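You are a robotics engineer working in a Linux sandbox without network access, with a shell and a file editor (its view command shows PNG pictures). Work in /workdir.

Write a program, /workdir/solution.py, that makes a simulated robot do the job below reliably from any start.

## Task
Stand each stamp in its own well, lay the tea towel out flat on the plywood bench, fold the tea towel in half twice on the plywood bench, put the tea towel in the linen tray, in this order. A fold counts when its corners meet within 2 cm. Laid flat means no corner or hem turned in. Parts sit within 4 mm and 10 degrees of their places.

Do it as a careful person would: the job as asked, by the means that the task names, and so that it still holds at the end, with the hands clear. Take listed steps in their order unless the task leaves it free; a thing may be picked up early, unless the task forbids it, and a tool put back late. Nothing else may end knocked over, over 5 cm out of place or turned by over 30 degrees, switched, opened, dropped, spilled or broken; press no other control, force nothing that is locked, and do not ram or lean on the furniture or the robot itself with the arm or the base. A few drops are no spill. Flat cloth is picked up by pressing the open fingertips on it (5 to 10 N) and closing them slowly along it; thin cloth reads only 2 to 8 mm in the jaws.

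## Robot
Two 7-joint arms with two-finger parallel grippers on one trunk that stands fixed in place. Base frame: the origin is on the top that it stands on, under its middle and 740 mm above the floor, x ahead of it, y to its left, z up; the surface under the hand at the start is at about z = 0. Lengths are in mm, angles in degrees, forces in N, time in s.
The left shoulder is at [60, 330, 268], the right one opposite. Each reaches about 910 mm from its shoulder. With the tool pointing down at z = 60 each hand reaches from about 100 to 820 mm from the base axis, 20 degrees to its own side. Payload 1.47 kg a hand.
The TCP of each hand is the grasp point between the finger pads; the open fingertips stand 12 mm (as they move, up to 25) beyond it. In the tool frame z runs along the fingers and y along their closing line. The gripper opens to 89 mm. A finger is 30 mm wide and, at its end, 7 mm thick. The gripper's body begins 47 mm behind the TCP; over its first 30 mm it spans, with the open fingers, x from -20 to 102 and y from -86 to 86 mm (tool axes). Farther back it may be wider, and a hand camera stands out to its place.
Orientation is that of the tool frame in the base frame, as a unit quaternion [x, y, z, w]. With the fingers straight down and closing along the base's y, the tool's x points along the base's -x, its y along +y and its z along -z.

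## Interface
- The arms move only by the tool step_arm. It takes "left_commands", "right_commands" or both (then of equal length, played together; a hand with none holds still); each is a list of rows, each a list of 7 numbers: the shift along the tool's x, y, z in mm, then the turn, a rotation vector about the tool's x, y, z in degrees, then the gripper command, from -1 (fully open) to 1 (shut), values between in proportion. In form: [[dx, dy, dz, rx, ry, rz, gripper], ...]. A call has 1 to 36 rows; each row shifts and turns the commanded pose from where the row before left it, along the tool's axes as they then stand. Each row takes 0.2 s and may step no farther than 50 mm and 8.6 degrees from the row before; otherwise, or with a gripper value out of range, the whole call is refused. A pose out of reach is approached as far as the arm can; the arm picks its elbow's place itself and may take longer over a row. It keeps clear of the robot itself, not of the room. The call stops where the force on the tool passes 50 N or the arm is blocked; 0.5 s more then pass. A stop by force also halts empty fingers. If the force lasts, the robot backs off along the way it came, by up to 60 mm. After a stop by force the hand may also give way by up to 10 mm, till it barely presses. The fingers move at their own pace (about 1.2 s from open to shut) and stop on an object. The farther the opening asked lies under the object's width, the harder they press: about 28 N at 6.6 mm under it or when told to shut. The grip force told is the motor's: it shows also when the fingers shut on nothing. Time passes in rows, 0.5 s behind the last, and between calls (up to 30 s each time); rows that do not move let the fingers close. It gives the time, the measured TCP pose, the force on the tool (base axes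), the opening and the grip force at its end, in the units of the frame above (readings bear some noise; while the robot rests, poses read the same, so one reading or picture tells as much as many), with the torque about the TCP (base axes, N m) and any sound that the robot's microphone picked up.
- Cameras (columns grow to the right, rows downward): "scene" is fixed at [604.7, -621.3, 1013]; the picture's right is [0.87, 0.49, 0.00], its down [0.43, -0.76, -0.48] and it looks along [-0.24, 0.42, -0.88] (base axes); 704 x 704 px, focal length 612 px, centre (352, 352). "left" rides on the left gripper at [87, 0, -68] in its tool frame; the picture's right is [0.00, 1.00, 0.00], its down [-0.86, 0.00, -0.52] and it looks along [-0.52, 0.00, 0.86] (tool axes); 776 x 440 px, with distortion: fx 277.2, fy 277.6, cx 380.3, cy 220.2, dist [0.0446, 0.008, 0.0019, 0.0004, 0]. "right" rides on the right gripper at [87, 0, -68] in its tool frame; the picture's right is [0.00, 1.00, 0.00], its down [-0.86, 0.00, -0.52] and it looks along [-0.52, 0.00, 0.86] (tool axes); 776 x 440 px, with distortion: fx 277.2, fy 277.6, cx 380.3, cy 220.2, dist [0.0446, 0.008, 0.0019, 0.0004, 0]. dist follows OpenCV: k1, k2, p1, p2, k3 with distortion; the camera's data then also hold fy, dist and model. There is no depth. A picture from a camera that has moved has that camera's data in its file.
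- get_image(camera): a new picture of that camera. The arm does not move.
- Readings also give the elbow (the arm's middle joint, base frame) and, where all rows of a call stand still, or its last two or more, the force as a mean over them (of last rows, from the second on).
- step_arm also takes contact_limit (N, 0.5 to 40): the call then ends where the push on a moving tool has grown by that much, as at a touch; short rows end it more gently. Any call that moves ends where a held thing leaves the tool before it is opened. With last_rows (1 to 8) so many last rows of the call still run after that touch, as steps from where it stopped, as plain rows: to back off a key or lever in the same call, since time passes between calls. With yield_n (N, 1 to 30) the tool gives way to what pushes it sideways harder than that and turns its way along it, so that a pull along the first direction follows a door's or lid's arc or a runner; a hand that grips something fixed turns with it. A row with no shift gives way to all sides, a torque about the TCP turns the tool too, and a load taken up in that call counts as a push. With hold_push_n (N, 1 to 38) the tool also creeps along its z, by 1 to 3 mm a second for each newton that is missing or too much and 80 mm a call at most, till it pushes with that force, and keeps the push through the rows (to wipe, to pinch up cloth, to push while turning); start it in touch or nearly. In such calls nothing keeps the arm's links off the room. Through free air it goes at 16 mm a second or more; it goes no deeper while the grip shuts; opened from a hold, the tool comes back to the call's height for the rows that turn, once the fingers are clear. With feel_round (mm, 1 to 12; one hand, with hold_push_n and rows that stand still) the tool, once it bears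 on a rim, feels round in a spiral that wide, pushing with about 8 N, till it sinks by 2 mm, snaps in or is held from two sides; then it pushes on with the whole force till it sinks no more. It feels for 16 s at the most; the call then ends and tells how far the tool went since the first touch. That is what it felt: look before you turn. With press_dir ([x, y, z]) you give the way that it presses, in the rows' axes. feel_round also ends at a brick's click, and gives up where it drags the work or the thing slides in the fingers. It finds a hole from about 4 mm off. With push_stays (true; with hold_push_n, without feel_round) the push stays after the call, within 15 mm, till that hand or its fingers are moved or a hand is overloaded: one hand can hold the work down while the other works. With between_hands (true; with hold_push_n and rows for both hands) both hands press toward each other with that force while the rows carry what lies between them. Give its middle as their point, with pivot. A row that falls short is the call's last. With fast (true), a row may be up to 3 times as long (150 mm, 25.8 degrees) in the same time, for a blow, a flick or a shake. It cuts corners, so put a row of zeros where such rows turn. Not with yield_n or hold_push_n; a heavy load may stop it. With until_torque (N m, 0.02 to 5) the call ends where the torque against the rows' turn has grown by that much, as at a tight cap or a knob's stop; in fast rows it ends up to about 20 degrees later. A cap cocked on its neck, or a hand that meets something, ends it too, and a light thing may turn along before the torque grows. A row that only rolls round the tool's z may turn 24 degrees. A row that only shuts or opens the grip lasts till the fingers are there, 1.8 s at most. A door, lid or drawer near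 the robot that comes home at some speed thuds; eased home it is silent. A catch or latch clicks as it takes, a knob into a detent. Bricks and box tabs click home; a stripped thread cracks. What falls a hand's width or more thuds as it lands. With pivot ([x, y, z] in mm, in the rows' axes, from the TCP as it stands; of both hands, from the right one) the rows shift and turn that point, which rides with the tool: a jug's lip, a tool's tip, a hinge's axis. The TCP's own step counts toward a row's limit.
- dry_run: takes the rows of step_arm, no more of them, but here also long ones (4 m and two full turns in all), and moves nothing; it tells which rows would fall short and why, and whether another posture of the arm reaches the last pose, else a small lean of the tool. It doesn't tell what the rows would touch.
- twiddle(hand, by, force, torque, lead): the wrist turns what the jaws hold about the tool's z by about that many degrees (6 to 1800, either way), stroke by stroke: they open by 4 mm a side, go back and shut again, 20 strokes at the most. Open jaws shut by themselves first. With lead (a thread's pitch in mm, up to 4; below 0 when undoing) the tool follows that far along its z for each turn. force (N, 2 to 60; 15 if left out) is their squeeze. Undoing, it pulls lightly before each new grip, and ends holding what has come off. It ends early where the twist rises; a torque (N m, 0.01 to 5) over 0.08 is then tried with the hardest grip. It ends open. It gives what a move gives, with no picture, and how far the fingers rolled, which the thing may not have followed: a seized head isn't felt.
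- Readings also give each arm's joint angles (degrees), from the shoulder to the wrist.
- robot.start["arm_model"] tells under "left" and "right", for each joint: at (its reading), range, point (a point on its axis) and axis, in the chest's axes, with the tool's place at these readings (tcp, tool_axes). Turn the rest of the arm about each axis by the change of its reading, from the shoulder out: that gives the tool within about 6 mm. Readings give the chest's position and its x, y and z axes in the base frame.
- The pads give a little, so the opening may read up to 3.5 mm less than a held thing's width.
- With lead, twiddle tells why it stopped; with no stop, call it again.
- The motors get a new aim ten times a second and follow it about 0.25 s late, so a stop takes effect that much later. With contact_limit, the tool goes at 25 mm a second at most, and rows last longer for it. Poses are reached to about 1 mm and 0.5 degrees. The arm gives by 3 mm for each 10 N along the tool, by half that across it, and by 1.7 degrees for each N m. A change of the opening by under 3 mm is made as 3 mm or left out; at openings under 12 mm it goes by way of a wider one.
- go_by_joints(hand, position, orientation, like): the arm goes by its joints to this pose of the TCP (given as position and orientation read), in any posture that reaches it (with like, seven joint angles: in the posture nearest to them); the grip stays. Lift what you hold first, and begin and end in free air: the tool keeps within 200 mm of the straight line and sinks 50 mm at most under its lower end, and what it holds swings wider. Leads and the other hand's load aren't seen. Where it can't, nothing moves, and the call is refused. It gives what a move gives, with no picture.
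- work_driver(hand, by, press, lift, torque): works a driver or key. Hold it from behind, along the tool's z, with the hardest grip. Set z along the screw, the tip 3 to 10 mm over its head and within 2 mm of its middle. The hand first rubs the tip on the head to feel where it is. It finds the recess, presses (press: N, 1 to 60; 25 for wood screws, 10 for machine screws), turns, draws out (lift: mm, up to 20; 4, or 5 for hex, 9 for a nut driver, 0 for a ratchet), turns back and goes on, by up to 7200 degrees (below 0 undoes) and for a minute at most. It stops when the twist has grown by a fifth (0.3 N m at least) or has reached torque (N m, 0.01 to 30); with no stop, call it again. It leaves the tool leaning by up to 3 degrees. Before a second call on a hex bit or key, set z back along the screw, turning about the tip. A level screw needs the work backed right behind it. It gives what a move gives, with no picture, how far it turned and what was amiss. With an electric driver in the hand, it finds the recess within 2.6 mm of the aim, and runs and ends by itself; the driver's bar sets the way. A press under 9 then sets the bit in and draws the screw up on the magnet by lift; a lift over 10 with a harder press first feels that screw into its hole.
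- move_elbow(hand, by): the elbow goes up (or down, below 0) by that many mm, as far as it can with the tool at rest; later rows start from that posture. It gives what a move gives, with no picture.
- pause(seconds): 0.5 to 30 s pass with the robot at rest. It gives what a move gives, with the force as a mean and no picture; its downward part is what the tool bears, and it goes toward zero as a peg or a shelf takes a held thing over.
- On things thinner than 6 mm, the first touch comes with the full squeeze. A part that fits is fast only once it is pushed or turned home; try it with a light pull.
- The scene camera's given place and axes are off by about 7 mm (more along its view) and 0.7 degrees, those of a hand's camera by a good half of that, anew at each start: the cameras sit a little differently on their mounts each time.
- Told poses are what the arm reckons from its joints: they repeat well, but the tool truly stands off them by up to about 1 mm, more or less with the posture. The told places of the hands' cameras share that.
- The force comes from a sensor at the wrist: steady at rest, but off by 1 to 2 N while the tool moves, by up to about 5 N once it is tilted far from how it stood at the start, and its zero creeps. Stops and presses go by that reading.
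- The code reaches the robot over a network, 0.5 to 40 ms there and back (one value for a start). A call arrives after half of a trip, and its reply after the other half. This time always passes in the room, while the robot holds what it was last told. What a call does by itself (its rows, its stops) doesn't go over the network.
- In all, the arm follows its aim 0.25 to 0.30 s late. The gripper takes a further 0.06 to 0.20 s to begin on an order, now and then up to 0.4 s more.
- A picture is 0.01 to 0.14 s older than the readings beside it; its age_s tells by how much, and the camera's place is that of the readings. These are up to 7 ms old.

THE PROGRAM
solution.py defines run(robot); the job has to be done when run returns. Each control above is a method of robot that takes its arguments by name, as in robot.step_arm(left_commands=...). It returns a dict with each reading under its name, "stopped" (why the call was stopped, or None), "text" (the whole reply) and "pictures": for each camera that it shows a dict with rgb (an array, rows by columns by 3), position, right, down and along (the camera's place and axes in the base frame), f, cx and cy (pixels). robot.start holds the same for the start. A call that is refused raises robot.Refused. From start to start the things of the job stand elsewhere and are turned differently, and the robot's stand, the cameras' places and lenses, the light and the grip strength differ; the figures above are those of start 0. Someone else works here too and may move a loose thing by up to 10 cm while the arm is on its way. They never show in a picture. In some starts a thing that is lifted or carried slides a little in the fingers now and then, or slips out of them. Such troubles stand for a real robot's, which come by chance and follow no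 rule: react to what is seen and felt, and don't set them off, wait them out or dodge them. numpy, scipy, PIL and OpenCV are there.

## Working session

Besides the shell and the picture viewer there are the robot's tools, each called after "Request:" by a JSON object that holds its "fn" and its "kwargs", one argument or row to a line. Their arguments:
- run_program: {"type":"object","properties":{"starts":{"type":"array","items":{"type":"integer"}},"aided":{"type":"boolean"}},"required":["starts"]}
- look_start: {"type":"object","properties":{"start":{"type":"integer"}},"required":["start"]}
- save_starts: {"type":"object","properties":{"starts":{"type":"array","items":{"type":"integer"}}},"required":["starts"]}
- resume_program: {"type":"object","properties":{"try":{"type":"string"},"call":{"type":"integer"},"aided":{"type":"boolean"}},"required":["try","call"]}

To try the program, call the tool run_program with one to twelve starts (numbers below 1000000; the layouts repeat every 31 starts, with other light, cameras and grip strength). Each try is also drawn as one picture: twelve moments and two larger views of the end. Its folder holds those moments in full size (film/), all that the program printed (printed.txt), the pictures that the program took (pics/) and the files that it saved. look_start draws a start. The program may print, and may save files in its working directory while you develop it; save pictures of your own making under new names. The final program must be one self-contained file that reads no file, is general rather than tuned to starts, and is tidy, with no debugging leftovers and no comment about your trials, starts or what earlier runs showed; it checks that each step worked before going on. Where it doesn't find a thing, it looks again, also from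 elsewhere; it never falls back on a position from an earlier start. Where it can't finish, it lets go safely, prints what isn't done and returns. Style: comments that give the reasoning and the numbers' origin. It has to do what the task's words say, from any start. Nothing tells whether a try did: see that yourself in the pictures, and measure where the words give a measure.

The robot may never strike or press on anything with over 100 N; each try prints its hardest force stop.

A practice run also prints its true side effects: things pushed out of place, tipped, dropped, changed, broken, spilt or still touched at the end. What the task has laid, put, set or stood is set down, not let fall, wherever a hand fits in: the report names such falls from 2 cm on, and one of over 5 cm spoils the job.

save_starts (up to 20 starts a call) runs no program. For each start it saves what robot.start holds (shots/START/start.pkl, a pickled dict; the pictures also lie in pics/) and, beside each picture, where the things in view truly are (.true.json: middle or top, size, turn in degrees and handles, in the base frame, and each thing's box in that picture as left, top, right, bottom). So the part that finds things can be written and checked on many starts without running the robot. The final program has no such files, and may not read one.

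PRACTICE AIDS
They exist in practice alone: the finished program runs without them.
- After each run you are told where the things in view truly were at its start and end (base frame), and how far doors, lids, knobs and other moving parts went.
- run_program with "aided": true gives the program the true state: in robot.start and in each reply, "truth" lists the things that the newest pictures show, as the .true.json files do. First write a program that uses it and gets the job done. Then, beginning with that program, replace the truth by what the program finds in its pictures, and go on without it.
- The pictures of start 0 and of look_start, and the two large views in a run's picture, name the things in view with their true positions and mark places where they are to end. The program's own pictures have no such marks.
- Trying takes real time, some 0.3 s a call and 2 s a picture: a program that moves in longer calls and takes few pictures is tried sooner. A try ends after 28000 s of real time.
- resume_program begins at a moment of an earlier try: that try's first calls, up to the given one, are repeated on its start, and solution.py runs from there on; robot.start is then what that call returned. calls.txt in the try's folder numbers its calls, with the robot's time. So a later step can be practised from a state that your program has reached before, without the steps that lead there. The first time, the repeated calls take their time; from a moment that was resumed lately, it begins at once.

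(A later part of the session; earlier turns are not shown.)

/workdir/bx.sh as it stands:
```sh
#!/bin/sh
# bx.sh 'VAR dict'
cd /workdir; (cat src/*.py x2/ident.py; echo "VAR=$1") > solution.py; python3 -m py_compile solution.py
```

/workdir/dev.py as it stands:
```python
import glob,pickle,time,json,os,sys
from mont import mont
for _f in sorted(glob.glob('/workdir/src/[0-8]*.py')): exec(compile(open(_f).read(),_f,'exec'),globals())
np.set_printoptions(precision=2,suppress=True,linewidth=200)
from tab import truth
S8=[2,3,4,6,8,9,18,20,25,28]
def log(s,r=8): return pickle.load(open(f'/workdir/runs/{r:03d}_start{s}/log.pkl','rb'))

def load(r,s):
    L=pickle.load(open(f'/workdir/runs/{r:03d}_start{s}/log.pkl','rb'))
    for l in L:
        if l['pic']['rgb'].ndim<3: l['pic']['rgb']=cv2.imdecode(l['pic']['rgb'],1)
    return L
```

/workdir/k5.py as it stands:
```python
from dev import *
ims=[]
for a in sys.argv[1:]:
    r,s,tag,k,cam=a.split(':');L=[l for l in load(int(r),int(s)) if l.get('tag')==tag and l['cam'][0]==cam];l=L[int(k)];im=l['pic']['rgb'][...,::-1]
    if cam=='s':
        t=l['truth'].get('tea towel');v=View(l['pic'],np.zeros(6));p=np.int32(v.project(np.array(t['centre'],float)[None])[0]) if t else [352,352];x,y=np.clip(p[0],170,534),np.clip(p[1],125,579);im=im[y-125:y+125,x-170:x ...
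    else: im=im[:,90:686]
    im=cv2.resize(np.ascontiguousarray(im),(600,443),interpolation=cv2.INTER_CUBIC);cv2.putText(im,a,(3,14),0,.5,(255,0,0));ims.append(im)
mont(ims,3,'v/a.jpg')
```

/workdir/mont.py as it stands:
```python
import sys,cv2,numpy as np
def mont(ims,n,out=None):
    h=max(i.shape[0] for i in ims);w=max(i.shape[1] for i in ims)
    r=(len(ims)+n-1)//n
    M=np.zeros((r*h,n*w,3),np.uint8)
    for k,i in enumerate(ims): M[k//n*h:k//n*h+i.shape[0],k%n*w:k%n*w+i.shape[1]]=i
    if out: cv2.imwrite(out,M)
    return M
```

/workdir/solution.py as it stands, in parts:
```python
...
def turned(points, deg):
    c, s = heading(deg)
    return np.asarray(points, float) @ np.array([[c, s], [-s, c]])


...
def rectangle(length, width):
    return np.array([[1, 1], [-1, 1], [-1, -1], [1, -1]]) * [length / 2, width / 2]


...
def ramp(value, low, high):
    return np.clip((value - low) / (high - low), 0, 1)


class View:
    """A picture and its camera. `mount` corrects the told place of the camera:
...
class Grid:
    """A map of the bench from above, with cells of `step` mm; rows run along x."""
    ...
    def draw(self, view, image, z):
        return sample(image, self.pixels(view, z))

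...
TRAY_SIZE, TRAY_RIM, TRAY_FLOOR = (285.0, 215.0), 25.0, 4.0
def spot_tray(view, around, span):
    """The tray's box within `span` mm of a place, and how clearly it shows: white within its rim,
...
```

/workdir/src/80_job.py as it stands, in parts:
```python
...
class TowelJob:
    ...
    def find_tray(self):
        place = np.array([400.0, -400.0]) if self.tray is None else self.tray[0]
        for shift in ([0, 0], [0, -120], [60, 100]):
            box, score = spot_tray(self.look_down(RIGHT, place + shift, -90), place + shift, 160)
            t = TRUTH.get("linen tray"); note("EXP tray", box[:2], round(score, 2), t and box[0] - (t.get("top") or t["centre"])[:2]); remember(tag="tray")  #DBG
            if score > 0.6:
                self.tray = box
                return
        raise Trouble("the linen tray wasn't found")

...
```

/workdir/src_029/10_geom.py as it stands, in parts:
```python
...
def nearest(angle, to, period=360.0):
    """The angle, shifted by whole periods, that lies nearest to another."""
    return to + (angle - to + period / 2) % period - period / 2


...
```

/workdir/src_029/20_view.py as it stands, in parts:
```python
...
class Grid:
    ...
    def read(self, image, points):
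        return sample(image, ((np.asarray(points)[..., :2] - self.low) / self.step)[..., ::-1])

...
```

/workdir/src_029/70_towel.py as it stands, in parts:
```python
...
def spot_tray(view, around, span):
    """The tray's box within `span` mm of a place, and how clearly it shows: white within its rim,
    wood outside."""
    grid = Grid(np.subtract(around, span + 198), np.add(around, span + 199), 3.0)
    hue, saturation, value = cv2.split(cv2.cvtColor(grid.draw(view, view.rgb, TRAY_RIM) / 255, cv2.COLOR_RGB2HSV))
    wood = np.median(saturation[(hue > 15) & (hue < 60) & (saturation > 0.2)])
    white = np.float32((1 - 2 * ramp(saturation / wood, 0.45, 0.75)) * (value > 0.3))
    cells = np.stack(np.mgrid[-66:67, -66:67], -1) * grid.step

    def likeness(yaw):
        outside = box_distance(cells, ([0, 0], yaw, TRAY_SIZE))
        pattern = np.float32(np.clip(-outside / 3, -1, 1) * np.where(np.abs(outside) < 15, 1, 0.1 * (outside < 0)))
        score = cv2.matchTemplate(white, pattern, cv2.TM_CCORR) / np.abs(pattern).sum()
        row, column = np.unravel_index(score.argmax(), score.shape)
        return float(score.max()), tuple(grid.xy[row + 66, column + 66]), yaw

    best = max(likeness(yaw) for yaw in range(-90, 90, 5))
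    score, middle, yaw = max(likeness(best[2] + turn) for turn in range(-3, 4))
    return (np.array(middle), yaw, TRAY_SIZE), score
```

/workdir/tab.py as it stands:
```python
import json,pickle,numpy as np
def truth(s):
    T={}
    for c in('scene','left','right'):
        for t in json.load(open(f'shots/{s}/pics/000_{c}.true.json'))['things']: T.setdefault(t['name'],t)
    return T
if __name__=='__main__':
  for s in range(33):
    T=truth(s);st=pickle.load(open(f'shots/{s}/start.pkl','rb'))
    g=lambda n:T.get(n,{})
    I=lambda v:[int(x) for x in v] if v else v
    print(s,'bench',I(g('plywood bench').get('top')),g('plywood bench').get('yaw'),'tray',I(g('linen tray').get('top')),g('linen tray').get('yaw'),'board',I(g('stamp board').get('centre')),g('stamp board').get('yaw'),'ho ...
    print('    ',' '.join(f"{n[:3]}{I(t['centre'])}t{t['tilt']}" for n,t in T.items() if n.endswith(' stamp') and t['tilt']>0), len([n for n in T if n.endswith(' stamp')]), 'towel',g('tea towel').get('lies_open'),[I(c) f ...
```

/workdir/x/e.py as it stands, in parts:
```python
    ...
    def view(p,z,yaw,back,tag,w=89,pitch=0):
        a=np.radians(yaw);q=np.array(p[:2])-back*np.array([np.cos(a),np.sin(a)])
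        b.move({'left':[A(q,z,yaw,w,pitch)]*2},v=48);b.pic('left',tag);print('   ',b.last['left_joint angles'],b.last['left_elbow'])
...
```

View /workdir/v/a.jpg

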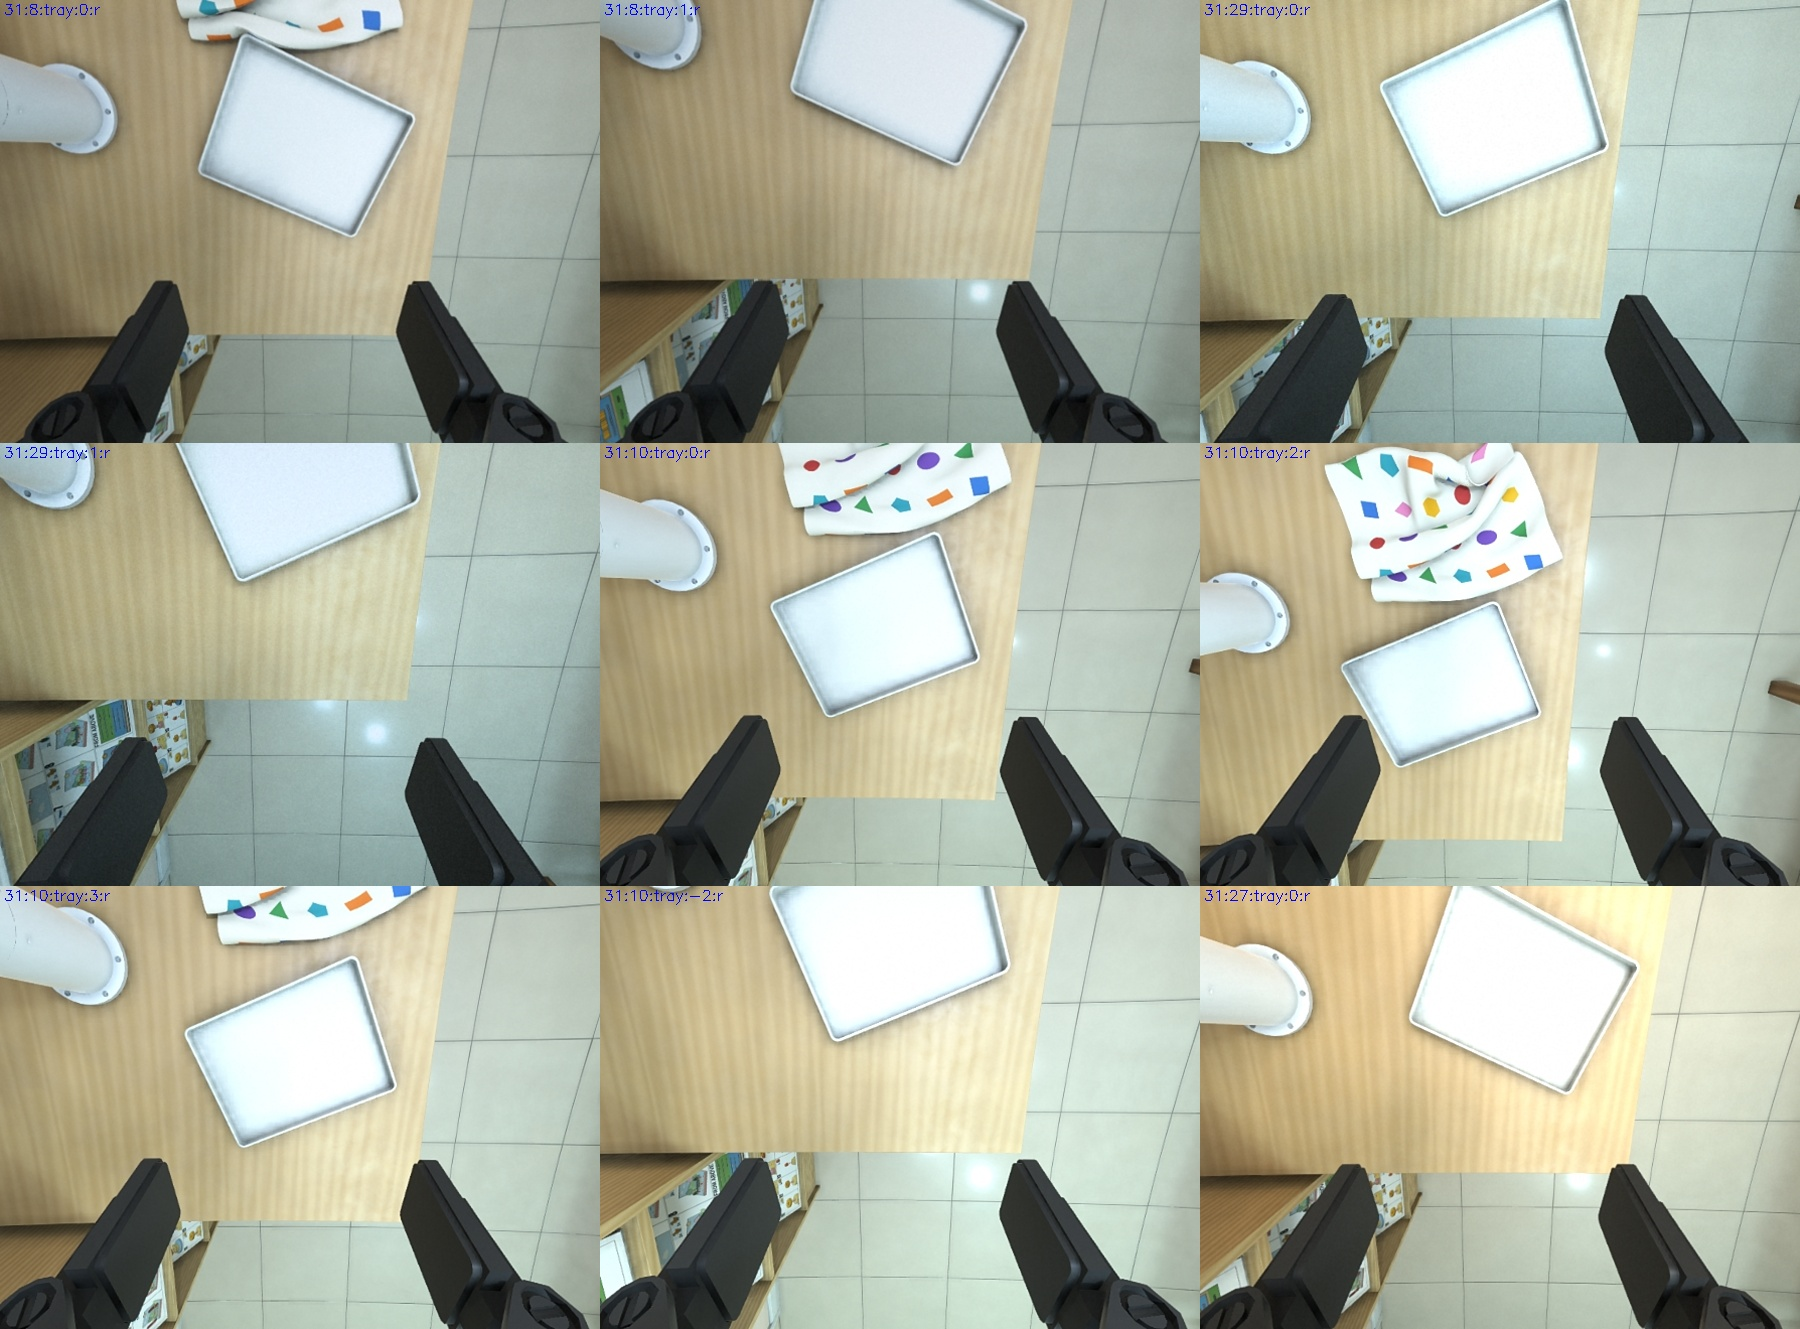

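```bash
cd /workdir && python3 - <<'E'
import json,glob,os
for s in sorted(map(int,os.listdir('shots'))):
    out={}
    for f in glob.glob('shots/%d/pics/*.true.json'%s):
        d=json.load(open(f)); d=d if isinstance(d,list) else d.get('things',d)
        for t in d:
            if t['name'] in('linen tray','tea towel','stamp holder','stamp board','plywood bench'): out.setdefault(t['name'],set()).add(str(t.get('size')))
    print(s,{k[:9]:sorted(v) for k,v in out.items() if k in('linen tray','tea towel')})
E
sed -n '/def e_fold2/,/^def /p' runs/028_start0/solution.py | head -40; grep -n "^def " runs/028_start0/solution.py | tail -20
```

```text
0 {'tea towel': ['None'], 'linen tra': ['[204.0, 274.0]']}
1 {'tea towel': ['None'], 'linen tra': ['[204.0, 274.0]']}
2 {'tea towel': ['None'], 'linen tra': ['[204.0, 274.0]', '[215.0, 285.0, 25.0]']}
3 {'tea towel': ['None'], 'linen tra': ['[204.0, 274.0]', '[215.0, 285.0, 25.0]']}
4 {'tea towel': ['None'], 'linen tra': ['[204.0, 274.0]', '[215.0, 285.0, 25.0]']}
5 {'tea towel': ['None'], 'linen tra': ['[204.0, 274.0]', '[215.0, 285.0, 25.0]']}
6 {'tea towel': ['None'], 'linen tra': ['[215.0, 285.0, 25.0]']}
7 {'tea towel': ['None'], 'linen tra': ['[204.0, 274.0]', '[215.0, 285.0, 25.0]']}
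8 {'tea towel': ['None'], 'linen tra': ['[204.0, 274.0]']}
9 {'tea towel': ['None'], 'linen tra': ['[204.0, 274.0]', '[215.0, 285.0, 25.0]']}
10 {'tea towel': ['None'], 'linen tra': ['[204.0, 274.0]']}
11 {'tea towel': ['None'], 'linen tra': ['[204.0, 274.0]']}
12 {'tea towel': ['None'], 'linen tra': ['[204.0, 274.0]']}
13 {'tea towel': ['None'], 'linen tra': ['[204.0, 274.0]', '[215.0, 285.0, 25.0]']}
14 {'tea towel': ['None'], 'linen tra': ['[204.0, 274.0]', '[215.0, 285.0, 25.0]']}
15 {'tea towel': ['None'], 'linen tra': ['[204.0, 274.0]']}
16 {'tea towel': ['None'], 'linen tra': ['[204.0, 274.0]']}
17 {'tea towel': ['None'], 'linen tra': ['[204.0, 274.0]']}
18 {'tea towel': ['None'], 'linen tra': ['[204.0, 274.0]']}
19 {'tea towel': ['None'], 'linen tra': ['[204.0, 274.0]']}
20 {'tea towel': ['None'], 'linen tra': ['[204.0, 274.0]', '[215.0, 285.0, 25.0]']}
21 {'tea towel': ['None'], 'linen tra': ['[204.0, 274.0]', '[215.0, 285.0, 25.0]']}
22 {'tea towel': ['None'], 'linen tra': ['[204.0, 274.0]']}
23 {'tea towel': ['None'], 'linen tra': ['[204.0, 274.0]', '[215.0, 285.0, 25.0]']}
24 {'tea towel': ['None'], 'linen tra': ['[204.0, 274.0]']}
25 {'tea towel': ['None'], 'linen tra': ['[204.0, 274.0]', '[215.0, 285.0, 25.0]']}
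26 {'tea towel': ['None'], 'linen tra': ['[204.0, 274.0]']}
27 {'tea towel': ['None'], 'linen tra': ['[204.0, 274.0]', '[215.0, 285.0, 25.0]']}
28 {'tea towel': ['None'], 'linen tra': ['[204.0, 274.0]']}
29 {'tea towel': ['None'], 'linen tra': ['[204.0, 274.0]', '[215.0, 285.0, 25.0]']}
30 {'tea towel': ['None'], 'linen tra': ['[204.0, 274.0]']}
31 {'tea towel': ['None'], 'linen tra': ['[204.0, 274.0]']}
32 {'tea towel': ['None'], 'linen tra': ['[204.0, 274.0]', '[215.0, 285.0, 25.0]']}
33 {'tea towel': ['None'], 'linen tra': ['[204.0, 274.0]']}
34 {'tea towel': ['None'], 'linen tra': ['[204.0, 274.0]']}
35 {'tea towel': ['None'], 'linen tra': ['[204.0, 274.0]', '[215.0, 285.0, 25.0]']}
36 {'tea towel': ['None'], 'linen tra': ['[204.0, 274.0]']}
37 {'tea towel': ['None'], 'linen tra': ['[204.0, 274.0]', '[215.0, 285.0, 25.0]']}
38 {'tea towel': ['None'], 'linen tra': ['[204.0, 274.0]', '[215.0, 285.0, 25.0]']}
39 {'tea towel': ['None'], 'linen tra': ['[204.0, 274.0]', '[215.0, 285.0, 25.0]']}
49 {'tea towel': ['None'], 'linen tra': ['[204.0, 274.0]']}
53 {'tea towel': ['None'], 'linen tra': ['[204.0, 274.0]']}
57 {'tea towel': ['None'], 'linen tra': ['[204.0, 274.0]']}
61 {'tea towel': ['None'], 'linen tra': ['[204.0, 274.0]', '[215.0, 285.0, 25.0]']}
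2000:def I(a): return str(np.int32(np.round(a)).tolist()).replace(' ','')
2001:def state(self,tag):
2005:def peek(self,tag):
2007:def slide(self,points,by,w=50,f=4,turn=0,yaws=None):
2017:def side(h): return np.array([0.,SIDE[h]])
2018:def under(h,x,y,z,w,lean=55): return lower_finger(np.array([x,y,z]),side(h),lean,w,-180)
2019:def held(h,p,z,lean=55,roll=0,fwd=0,turn=0):
2022:def take_corners(self,ys,bite=20,deep=-42):
2034:def carry(self,stations,step):
2038:def drop_corners(self,w=16,turn=0,rise=0,fwd=0):
2043:def slide_out(self,c,over=28):
2049:def hang(self,roll=80):
2053:def face_over(self,z,roll,over):
2060:def f1(self,c0,kappa,lean,low,w,more):
2072:def shift(self,p,way,w=80,f=4):
2080:def turn_packet(self,p,turn,back):
2082:def out_packet(self,seen,over):
2086:def f2(self,c0,lean,low,w,more,roll):
2096:def t7(self,p,bite,roll,lean):
2108:def e_run(self):
```

```bash
cd /workdir && sed -n '2017,2021p;2034,2042p;2072,2107p' runs/028_start0/solution.py; cat > t11.py <<'E'
from dev import *
ims=[]
for s in (8,29,10,6):
    l=[l for l in load(31,s) if l.get('tag')=='tray'][0];view=View(l['pic'],np.zeros(6));around=np.array([400.,-400]);span=160
    grid = Grid(np.subtract(around, span + 198), np.add(around, span + 199), 3.0)
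    im=grid.draw(view, view.rgb, TRAY_RIM)
    hue, saturation, value = cv2.split(cv2.cvtColor(im / 255, cv2.COLOR_RGB2HSV))
    wood = np.median(saturation[(hue > 15) & (hue < 60) & (saturation > 0.2)])
    white = np.float32((1 - 2 * ramp(saturation / wood, 0.45, 0.75)) * (value > 0.3))
    box,score=spot_tray(view,around,span);print(s,wood,box,score)
    a=np.ascontiguousarray(np.uint8(im)[...,::-1]);b=cv2.cvtColor(np.uint8(127+127*white),cv2.COLOR_GRAY2BGR)
    for m in (a,b):
        m=cv2.resize(m,None,fx=2,fy=2);cv2.polylines(m,[np.int32(((box[0]+turned(rectangle(*box[2]),box[1]))-grid.low)/1.5)[:,::-1]],True,(0,0,255));ims.append(m[::-1,::-1].copy())
mont(ims,4,'v/a.jpg')
E
python3 t11.py
```

```text
def side(h): return np.array([0.,SIDE[h]])
def under(h,x,y,z,w,lean=55): return lower_finger(np.array([x,y,z]),side(h),lean,w,-180)
def held(h,p,z,lean=55,roll=0,fwd=0,turn=0):
    axes=spin([0,0,turn])@spin([0,fwd,0])@spin(np.cross([0,0,1],[*side(h),0])*lean)@tool_axes(pose([0,0,0],-180-SIDE[h]*roll,0))
    return pose_of(at_height(p,z)-TIP*axes[:,2],axes,-180-SIDE[h]*roll+turn,0)
def carry(self,stations,step):
    rows=np.array([[*np.ravel(s[0]),*s[1:],0,0,0][:9] for s in stations],float)
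    rows=np.vstack([rows[:1]]+[a+(b-a)*np.linspace(0,1,int(np.abs(b-a)[5:].sum()/20)+2)[1:,None] for a,b in zip(rows,rows[1:])])
    self.arms.go({h:[held(h,r[2*i:2*i+2],*r[4:]) for r in rows] for i,h in enumerate(SIDE)},step)
def drop_corners(self,w=16,turn=0,rise=0,fwd=0):
    A=self.arms;both(A,"laid",SIDE);o={h:turned(side(h),turn) for h in SIDE}
    A.step({h:[rolled(changed(A.pose(h),opening=3),-o[h],k,0,0) for k in (w,)*4] for h in SIDE})
    A.move({h:[changed(A.pose(h),back=40)+[*o[h]*X['slant'],0,0,0,0,0]] for h in SIDE},6.0)
    A.move({h:[changed(A.pose(h),up=70)] for h in SIDE},20.0);self.cloth.yaws={}
def shift(self,p,way,w=80,f=4):
    C,A=self.cloth,self.arms;h=LEFT;turn=way[-1][1];y0=nearest(-180,easy_yaw(h,p)-turn/2,90);P=lambda q,t:tip_pose(h,at_height(q,X['layers']*1.9+ext(w)-TIP),y0+t,w,level=True);g=P(p,0)
    C.park([RIGHT]);A.go({h:C.way_up(h,g)[::-1][(np.abs(A.pose(h)-g)[:2].max()<200)*1:]})
    A.move({h:[changed(g,up=0)]},6.0,contact_limit=f);A.step({h:[A.pose(h)]*4},hold_push_n=f);note("EXP press",A.pose(h)[2]-g[2],A.force(h));last=g
    for q,t in way:
        e=P(p+q,t);d=e-last;last=e;n=min(33,int(max(np.linalg.norm(d[:2])/6,abs(d[3])/X['rate']))+1)
        A.step({h:[A.pose(h)+d*k for k in [*np.linspace(0,1,n+1)[1:],1]]},hold_push_n=f)
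    A.move({h:[changed(A.pose(h),up=35)]},10.0)
def turn_packet(self,p,turn,back):
    d=np.array([self.front-back,self.lane()[1]])-p;shift(self,p,[(d,0),(d,turn)],X['w'],X['f']);return p+d
def out_packet(self,seen,over):
    far,near=corners4(seen);mid=(far.mean(0)+near.mean(0))/2;turn=90-bearing(far[0]-far[1]);p=mid+(far.mean(0)-mid)*.35
    q=p+turned(far-p,turn);d=np.array([self.front+over,self.lane()[1]])-q.mean(0);c=arcs(self)+[self.front,0,0];shift(self,p,[(d,turn)],X['w'],X['f'])
    picture(self.arms,"scene");tw("out");note("EXP outerr",I((arcs(self)[:,:2]+[self.front,0])-(p+turned(c[:,:2]-p,turn)+d)));return q+d,p+turned(near-p,turn)+d
def f2(self,c0,lean,low,w,more,roll):
    C,A=self.cloth,self.arms;F=self.front;O=X['order'];X['layers']=2;c=own()[O,:2]*1.;v=unit(c[0]+c[1]-c[2]-c[3]);turn=X['turn']
    p=turn_packet(self,c.mean(0)-107*turned(v,-90),turn+90-bearing(v),205);seen=self.look(p,"F1",p[0],440);state(self,"F1b")
    far,near=out_packet(self,seen,29);c=arcs(self);hi=np.argsort(-c[:,0])[:2];lowi=np.argsort(c[:,0])[:2];k=int(turn<0);ys=far[:,1].copy();ys[k]=c[hi,1].mean()
    C.park(list(SIDE));take_corners(self,dict(zip(SIDE,ys)));state(self,"held");S=C.tips();a=c[hi,0].mean()-24;span=S[0,1]-S[1,1]-3;m=S[:,1].mean();at=lambda b:pair_at([F-b,m],90,span)
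    carry(self,[(S,20,55,0,0),(at(-10),60,55,30),(at(15),105,55,65),(at(40),140,55,90)],15.0);both(A,"apex",SIDE);state(self,"apex")
    n=own()[lowi,:2].mean(0);bar=bearing(near[0]-near[1]);v=heading(bar)*(1-2*k);u=turned(heading(bar),-90);t=n+u*(a-more)-v*(abs(ys[k]-S[k,1])-1.5);T=np.array([t,t-v*(span+3)])[::1-2*k]
    S=C.tips();D=(S-T)[:,0].mean();note("EXP aim",I(T),I(D),bar)
    carry(self,[(S+(T-S)*(1-r/D)+(T-S)*[0,.5]*r/D,z,l,ro) for r,z,l,ro in ((105,105+c0,52,100),(45,45+c0,lean,roll-25),(12,12+c0*.7,lean,roll-5),(0,low,lean,roll))],14.0)
    drop_corners(self,w);peek(self,"F2");return T.mean(0)+u*72
def t7(self,p,bite,roll,lean):
    C,A=self.cloth,self.arms;F=self.front;O=X['order'];X['layers']=4;p=turn_packet(self,p,-X['turn'],150)
    seen=self.look(p,"F2",p[0],380);state(self,"F2b");far,near=out_packet(self,seen,33);c=arcs(self)
    if max(gaps())>60: raise Trouble("bad fold")
    C.park(list(SIDE));take_corners(self,dict(zip(SIDE,far[:,1])),bite+2,-42);S=C.tips();span=S[0,1]-S[1,1]-2;L=210;top=L+TRAY_RIM+18
    carry(self,[(S,20,55,0),(S-[25,0],70,55,roll*.4),(S-[85,0],150,55,roll*.8),(S-[130,0],top,55,roll)],20.0)
    mid,yaw,_=self.tray;u=heading(yaw);mid=mid+turned([0,8],yaw);at=lambda s:pair_at(mid+u*s,yaw+90,span);end=L-115;far=ramp(np.linalg.norm(at(end)[0]-SHOULDER[LEFT]),780,900)
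    fw=lambda s:25*ramp(mid[0]+s,330,200);s0=-118
    carry(self,[(at(s0),top,50,roll,fw(s0),yaw)],25.0)
    carry(self,[(at(s0+6),L+12,50,roll,fw(s0),yaw),(at(-85),L-12,50,roll,fw(-85),yaw),(at(end-130),L*.66,50,roll,fw(end-130),yaw),(at(end-60),70,45,roll*.5,-15*far,yaw),(at(end-12),32,lean,0,-22*far,yaw)],14.0)
    e=A.move({h:[held(h,at(end)[i],15,lean,0,-22*far,yaw)] for i,h in enumerate(SIDE)},5.0,contact_limit=4)
    drop_corners(self,12,yaw,1/np.tan(np.radians(lean)))
8 0.26941827 (array([ 417., -383.]), -23, (285.0, 215.0)) 0.5554786324501038
29 0.2499019 (array([ 399., -356.]), 22, (285.0, 215.0)) 0.5429398417472839
10 0.26413792 (array([ 375., -452.]), 21, (285.0, 215.0)) 0.5330860018730164
6 0.35812387 (array([ 336., -368.]), -6, (285.0, 215.0)) 0.982278048992157
```

View /workdir/v/a.jpg

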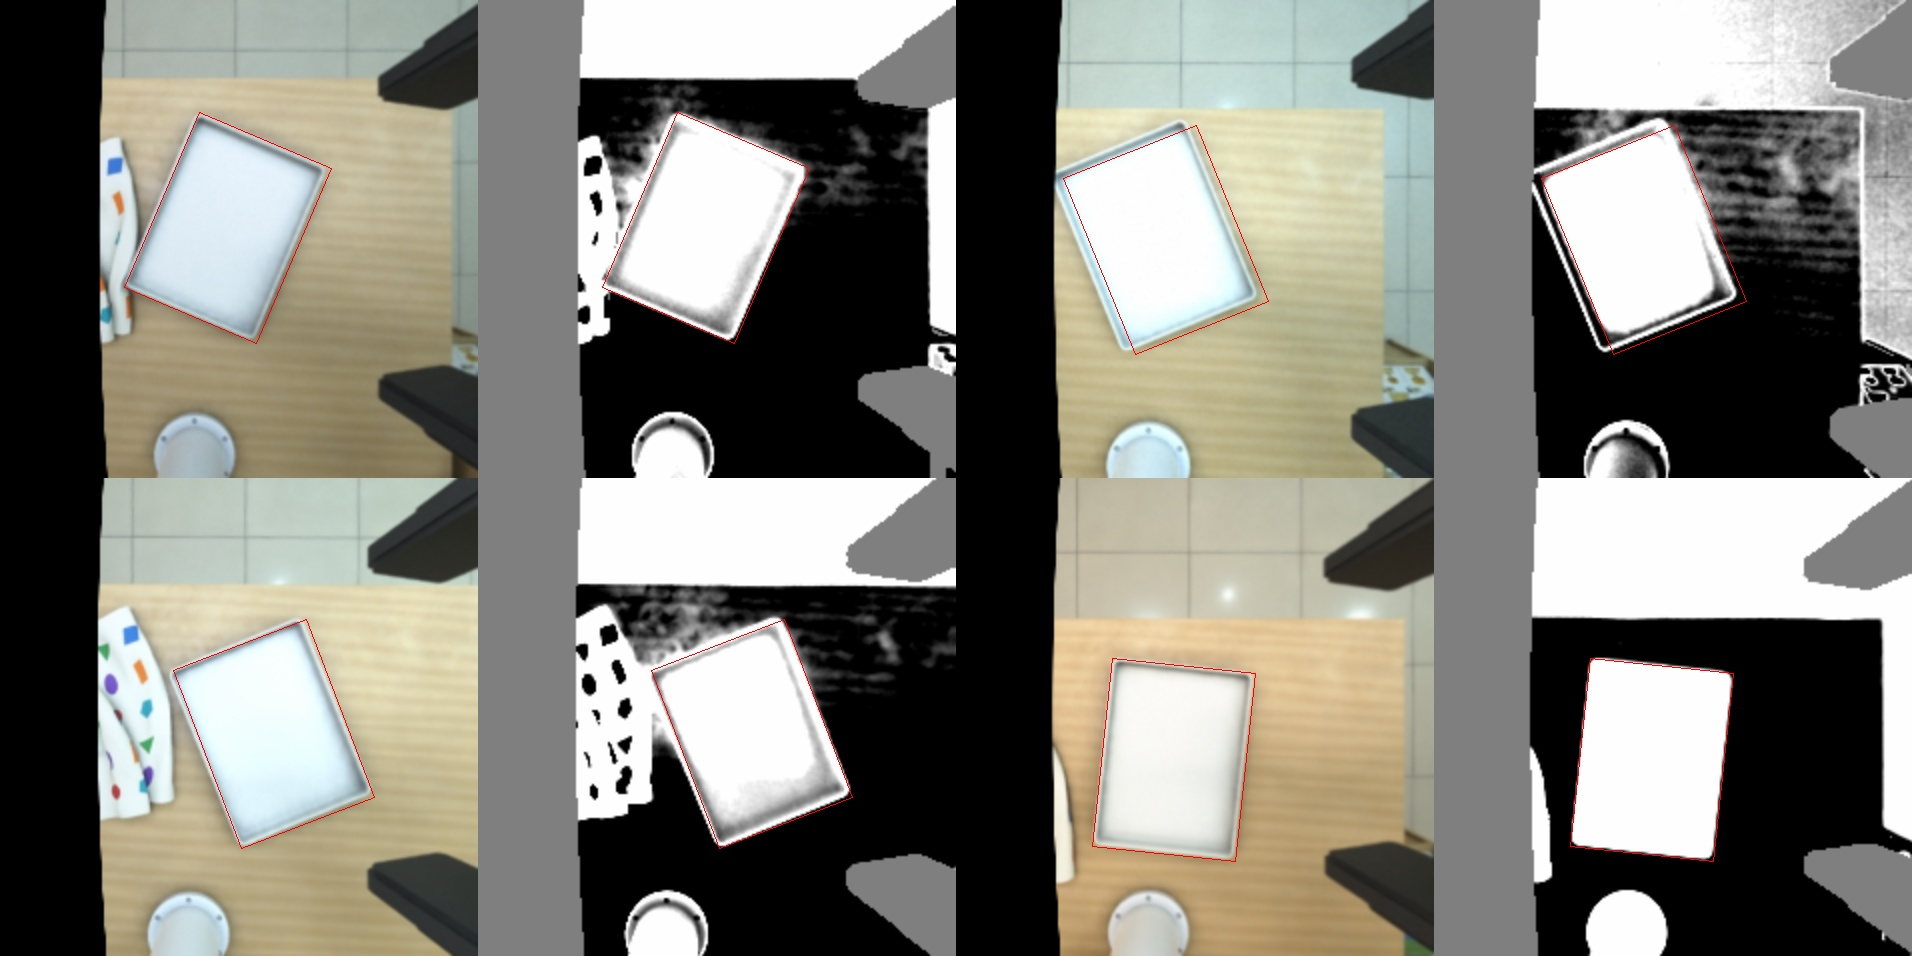

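```bash
cd /workdir && cat dev.py && python3 - <<'E'
import re
p='src/70_towel.py';s=open(p).read()
old=s[s.index("    hue, saturation, value = cv2.split(cv2.cvtColor(grid.draw(view, view.rgb, TRAY_RIM)"):s.index("    cells = np.stack(np.mgrid[-66:67")]
new='''    red, _, blue = cv2.split(grid.draw(view, view.rgb, TRAY_RIM))
    warmth, lit = (red - blue) / (red + blue + 1), np.maximum(red, blue) > 75
    pale, wood = np.percentile(warmth[lit], [15, 85])  # whatever the colour cast, wood is the warmer
    white = np.float32((1 - 2 * ramp((warmth - pale) / (wood - pale), 0.35, 0.7)) * lit)
'''
open(p,'w').write(s.replace(old,new))
E
cat > t12.py <<'E'
from dev import *
import glob,re
R=[]
for d in sorted(glob.glob('runs/0*_start*/log.pkl')):
    r,s=map(int,re.findall(r'(\d+)_start(\d+)',d)[0])
    if r<27: continue
    out=[]
    for l in load(r,s):
        t=l['truth'].get('linen tray')
        if l.get('tag') in('tray','overtray','T') and t and l['cam']!='scene':
            c=np.array((t.get('top') or t['centre'])[:2]);box,score=spot_tray(View(l['pic'],l.get('mount',np.zeros(6))),c+[40,-50],160)
            out.append('%s %.2f %s %d'%(l['tag'][0],score,np.int32(box[0]-c).tolist(),nearest(box[1]-t['yaw']-90,0,180)))
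    if out: print(r,s,' | '.join(out[:4]+out[4:][-3:]),flush=True)
E
./bx.sh '{}'; python3 t12.py
```

```text
import glob,pickle,time,json,os,sys
from mont import mont
for _f in sorted(glob.glob('/workdir/src/[0-8]*.py')): exec(compile(open(_f).read(),_f,'exec'),globals())
np.set_printoptions(precision=2,suppress=True,linewidth=200)
from tab import truth
S8=[2,3,4,6,8,9,18,20,25,28]
def log(s,r=8): return pickle.load(open(f'/workdir/runs/{r:03d}_start{s}/log.pkl','rb'))

def load(r,s):
    L=pickle.load(open(f'/workdir/runs/{r:03d}_start{s}/log.pkl','rb'))
    for l in L:
        if l['pic']['rgb'].ndim<3: l['pic']['rgb']=cv2.imdecode(l['pic']['rgb'],1)
    return L
27 0 t 0.94 [-3, -3] 0 | T 0.80 [-3, -3] 0
27 1 t 0.95 [0, -3] -1 | T 0.91 [-3, -3] 0
27 18 t 0.95 [6, 0] -1
27 22 t 0.96 [0, 3] 0 | T 0.68 [0, 3] 0
27 26 t 0.97 [6, -3] 0 | T 0.80 [6, -3] 0
27 30 t 0.88 [-3, 3] 0
27 31 t 0.96 [0, -3] -1
27 32 t 0.87 [-3, 6] 0
27 36 t 0.97 [-3, -6] 0 | T 0.85 [-3, -6] 0
27 49 t 0.94 [6, 6] -1 | T 0.80 [6, 3] -1
27 5 t 0.96 [-3, 0] 0
27 57 t 0.92 [-3, 3] 0 | T 0.81 [-3, 3] 0
28 0 t 0.94 [0, -3] 0 | T 0.93 [-3, -3] 0
28 1 t 0.95 [0, -3] -1 | T 0.74 [-3, 0] 0
28 18 t 0.95 [6, 0] -1
28 22 t 0.96 [0, 3] 0 | T 0.82 [0, 3] 0
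28 26 t 0.97 [6, -3] 0 | T 0.79 [6, -3] 0
28 30 t 0.88 [-3, 3] 0 | T 0.86 [-3, 3] 1
28 31 t 0.96 [0, -3] -1 | T 0.95 [0, -3] -1
28 32 t 0.87 [-3, 6] 0 | T 0.85 [-6, 6] 0
28 36 t 0.97 [-3, -6] 0 | T 0.95 [-3, -6] 0
28 49 t 0.94 [6, 6] -1
28 5 t 0.96 [-3, 0] 0
28 57 t 0.92 [-3, 3] 0 | T 0.91 [-3, 3] 0
29 0 t 0.94 [-3, -3] 0 | t 0.87 [0, -3] 0 | t 0.95 [0, -3] 0 | t 0.95 [-3, -3] 0 | t 0.95 [-3, -3] 0 | t 0.96 [-3, -3] 0 | t 0.92 [0, -3] 0
29 1 t 0.95 [0, -3] -1 | t 0.94 [-3, -3] 0 | t 0.94 [-3, -3] 0 | t 0.93 [-3, -3] 0 | o 0.72 [0, -3] 0 | o 0.71 [0, -3] 0 | T 0.93 [-3, -3] 0
29 12 t 0.96 [-3, 0] 0 | t 0.96 [-3, 0] 0 | t 0.96 [-3, 0] 0 | t 0.96 [-3, 0] 0 | t 0.96 [-6, 0] 0 | t 0.96 [-3, 0] 0 | t 0.96 [-3, 0] 0
29 2 t 0.91 [0, 0] 0 | t 0.89 [0, 0] 0 | t 0.89 [0, 0] 0 | t 0.79 [-3, 0] 0 | o 0.63 [3, -3] -1 | o 0.61 [0, 0] 0 | T 0.92 [0, 0] 0
29 20 t 0.82 [3, 0] 0 | t 0.95 [3, 0] 0 | t 0.96 [3, 0] 0 | t 0.96 [3, 0] 0 | o 0.65 [0, 0] -1 | o 0.69 [0, 0] 0 | T 0.96 [3, 0] 0
29 27 t 0.88 [0, 3] 0 | t 0.91 [0, 3] 0 | t 0.91 [-3, 3] 0 | t 0.81 [-3, 3] 0 | o 0.68 [-3, -3] 0 | o 0.65 [3, 0] 0 | T 0.88 [-3, 3] 0
29 3 t 0.95 [-3, 3] 0 | t 0.96 [-3, 3] 0 | t 0.96 [-3, 3] 0 | t 0.95 [-3, 3] 0 | t 0.86 [-3, 0] 0 | t 0.86 [-3, 0] -1 | t 0.85 [-3, 0] -1
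29 7 t 0.87 [0, 6] -1 | t 0.90 [0, 6] 0 | t 0.82 [0, 3] -1 | o 0.60 [-3, 0] -1 | o 0.65 [3, 3] 0 | T 0.88 [0, 6] 0 | t 0.83 [0, 6] -1
31 10 t 0.79 [3, 3] -1 | t 0.78 [3, 3] -1 | t 0.84 [3, 6] -1 | t 0.78 [3, 3] -1 | t 0.81 [3, 6] 0 | o 0.56 [0, 0] 0 | T 0.86 [3, 6] 0
31 11 t 0.98 [0, -3] 0 | t 0.97 [0, -3] 0 | o 0.63 [0, 0] 0 | T 0.97 [0, -3] 0
31 12 t 0.96 [-3, 0] 0 | t 0.89 [-6, 0] 0
31 18 t 0.90 [6, 0] -1 | t 0.96 [3, 0] -1 | t 0.96 [3, 0] -1
31 22 t 0.96 [0, 3] 0 | t 0.95 [0, 3] 0
31 27 t 0.87 [0, 3] 0 | t 0.89 [0, 3] 0
31 29 t 0.80 [-3, -3] -1 | t 0.53 [-3, -6] 0 | t 0.80 [-6, -3] -1 | t 0.82 [-3, -3] -1 | t 0.80 [-3, -3] -1 | t 0.52 [-3, -6] 0 | t 0.79 [-6, -3] -1
31 3 t 0.95 [-3, 3] 0 | t 0.95 [-3, 3] 0 | t 0.96 [-3, 3] 0
31 4 t 0.82 [6, -3] 0 | t 0.88 [3, 0] 0 | t 0.88 [6, 0] 0 | t 0.89 [6, 0] 0 | o 0.78 [0, 0] 0 | T 0.84 [6, 0] 0
31 6 t 0.98 [3, 0] 0 | t 0.97 [3, 3] 0 | t 0.89 [3, 0] 0 | t 0.96 [3, 3] 0 | t 0.97 [0, 0] 0
31 7 t 0.87 [0, 6] -1 | t 0.88 [0, 6] 0 | t 0.87 [0, 6] -1 | t 0.87 [0, 6] -1 | t 0.87 [0, 6] -1
31 8 t 0.83 [0, -3] 0 | t 0.66 [0, -6] 0 | t 0.82 [0, -3] 0 | t 0.83 [0, -3] 0 | t 0.82 [0, -3] 0 | t 0.64 [0, -6] 0 | t 0.82 [0, -3] 0
```

```bash
cd /workdir && sed -i 's/if score > 0.6:/if score > 0.55:/' src/80_job.py && python3 - <<'E'
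from dev import *
for r,s in ((29,27),(29,2),(31,27),(31,10)):
    L=load(r,s);print(r,s,[(i,l['tag']) for i,l in enumerate(L) if l.get('tag') in('apex','check')])
E
python3 k5.py 29:27:apex:8:l 29:27:check:8:l 29:27:check:-1:l 31:27:apex:2:l 31:27:check:2:l 31:27:check:3:l 29:2:apex:4:l 29:2:check:4:l 29:2:check:5:l 31:10:apex:1:l 31:10:check:1:l 31:10:check:2:l
```

```text
29 27 [(22, 'apex'), (23, 'check'), (24, 'apex'), (25, 'check'), (26, 'apex'), (27, 'check'), (28, 'apex'), (29, 'check'), (30, 'apex'), (31, 'check'), (32, 'apex'), (33, 'check'), (34, 'apex'), (35, 'check'), (36, 'apex'), (37, 'check'), (47, 'apex'), (48, 'check'), (49, 'apex'), (50, 'check'), (51, 'apex'), (52, 'check'), (53, 'apex'), (54, 'check'), (55, 'apex'), (56, 'check')]
29 2 [(20, 'apex'), (21, 'check'), (22, 'apex'), (23, 'check'), (24, 'apex'), (25, 'check'), (26, 'apex'), (27, 'check'), (37, 'apex'), (38, 'check'), (39, 'apex'), (40, 'check')]
31 27 [(61, 'apex'), (62, 'check'), (63, 'apex'), (64, 'check'), (74, 'apex'), (75, 'check'), (76, 'apex'), (77, 'check'), (78, 'apex'), (79, 'check'), (80, 'apex'), (81, 'check')]
31 10 [(73, 'apex'), (74, 'check'), (90, 'apex'), (91, 'check'), (92, 'apex'), (93, 'check')]
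```

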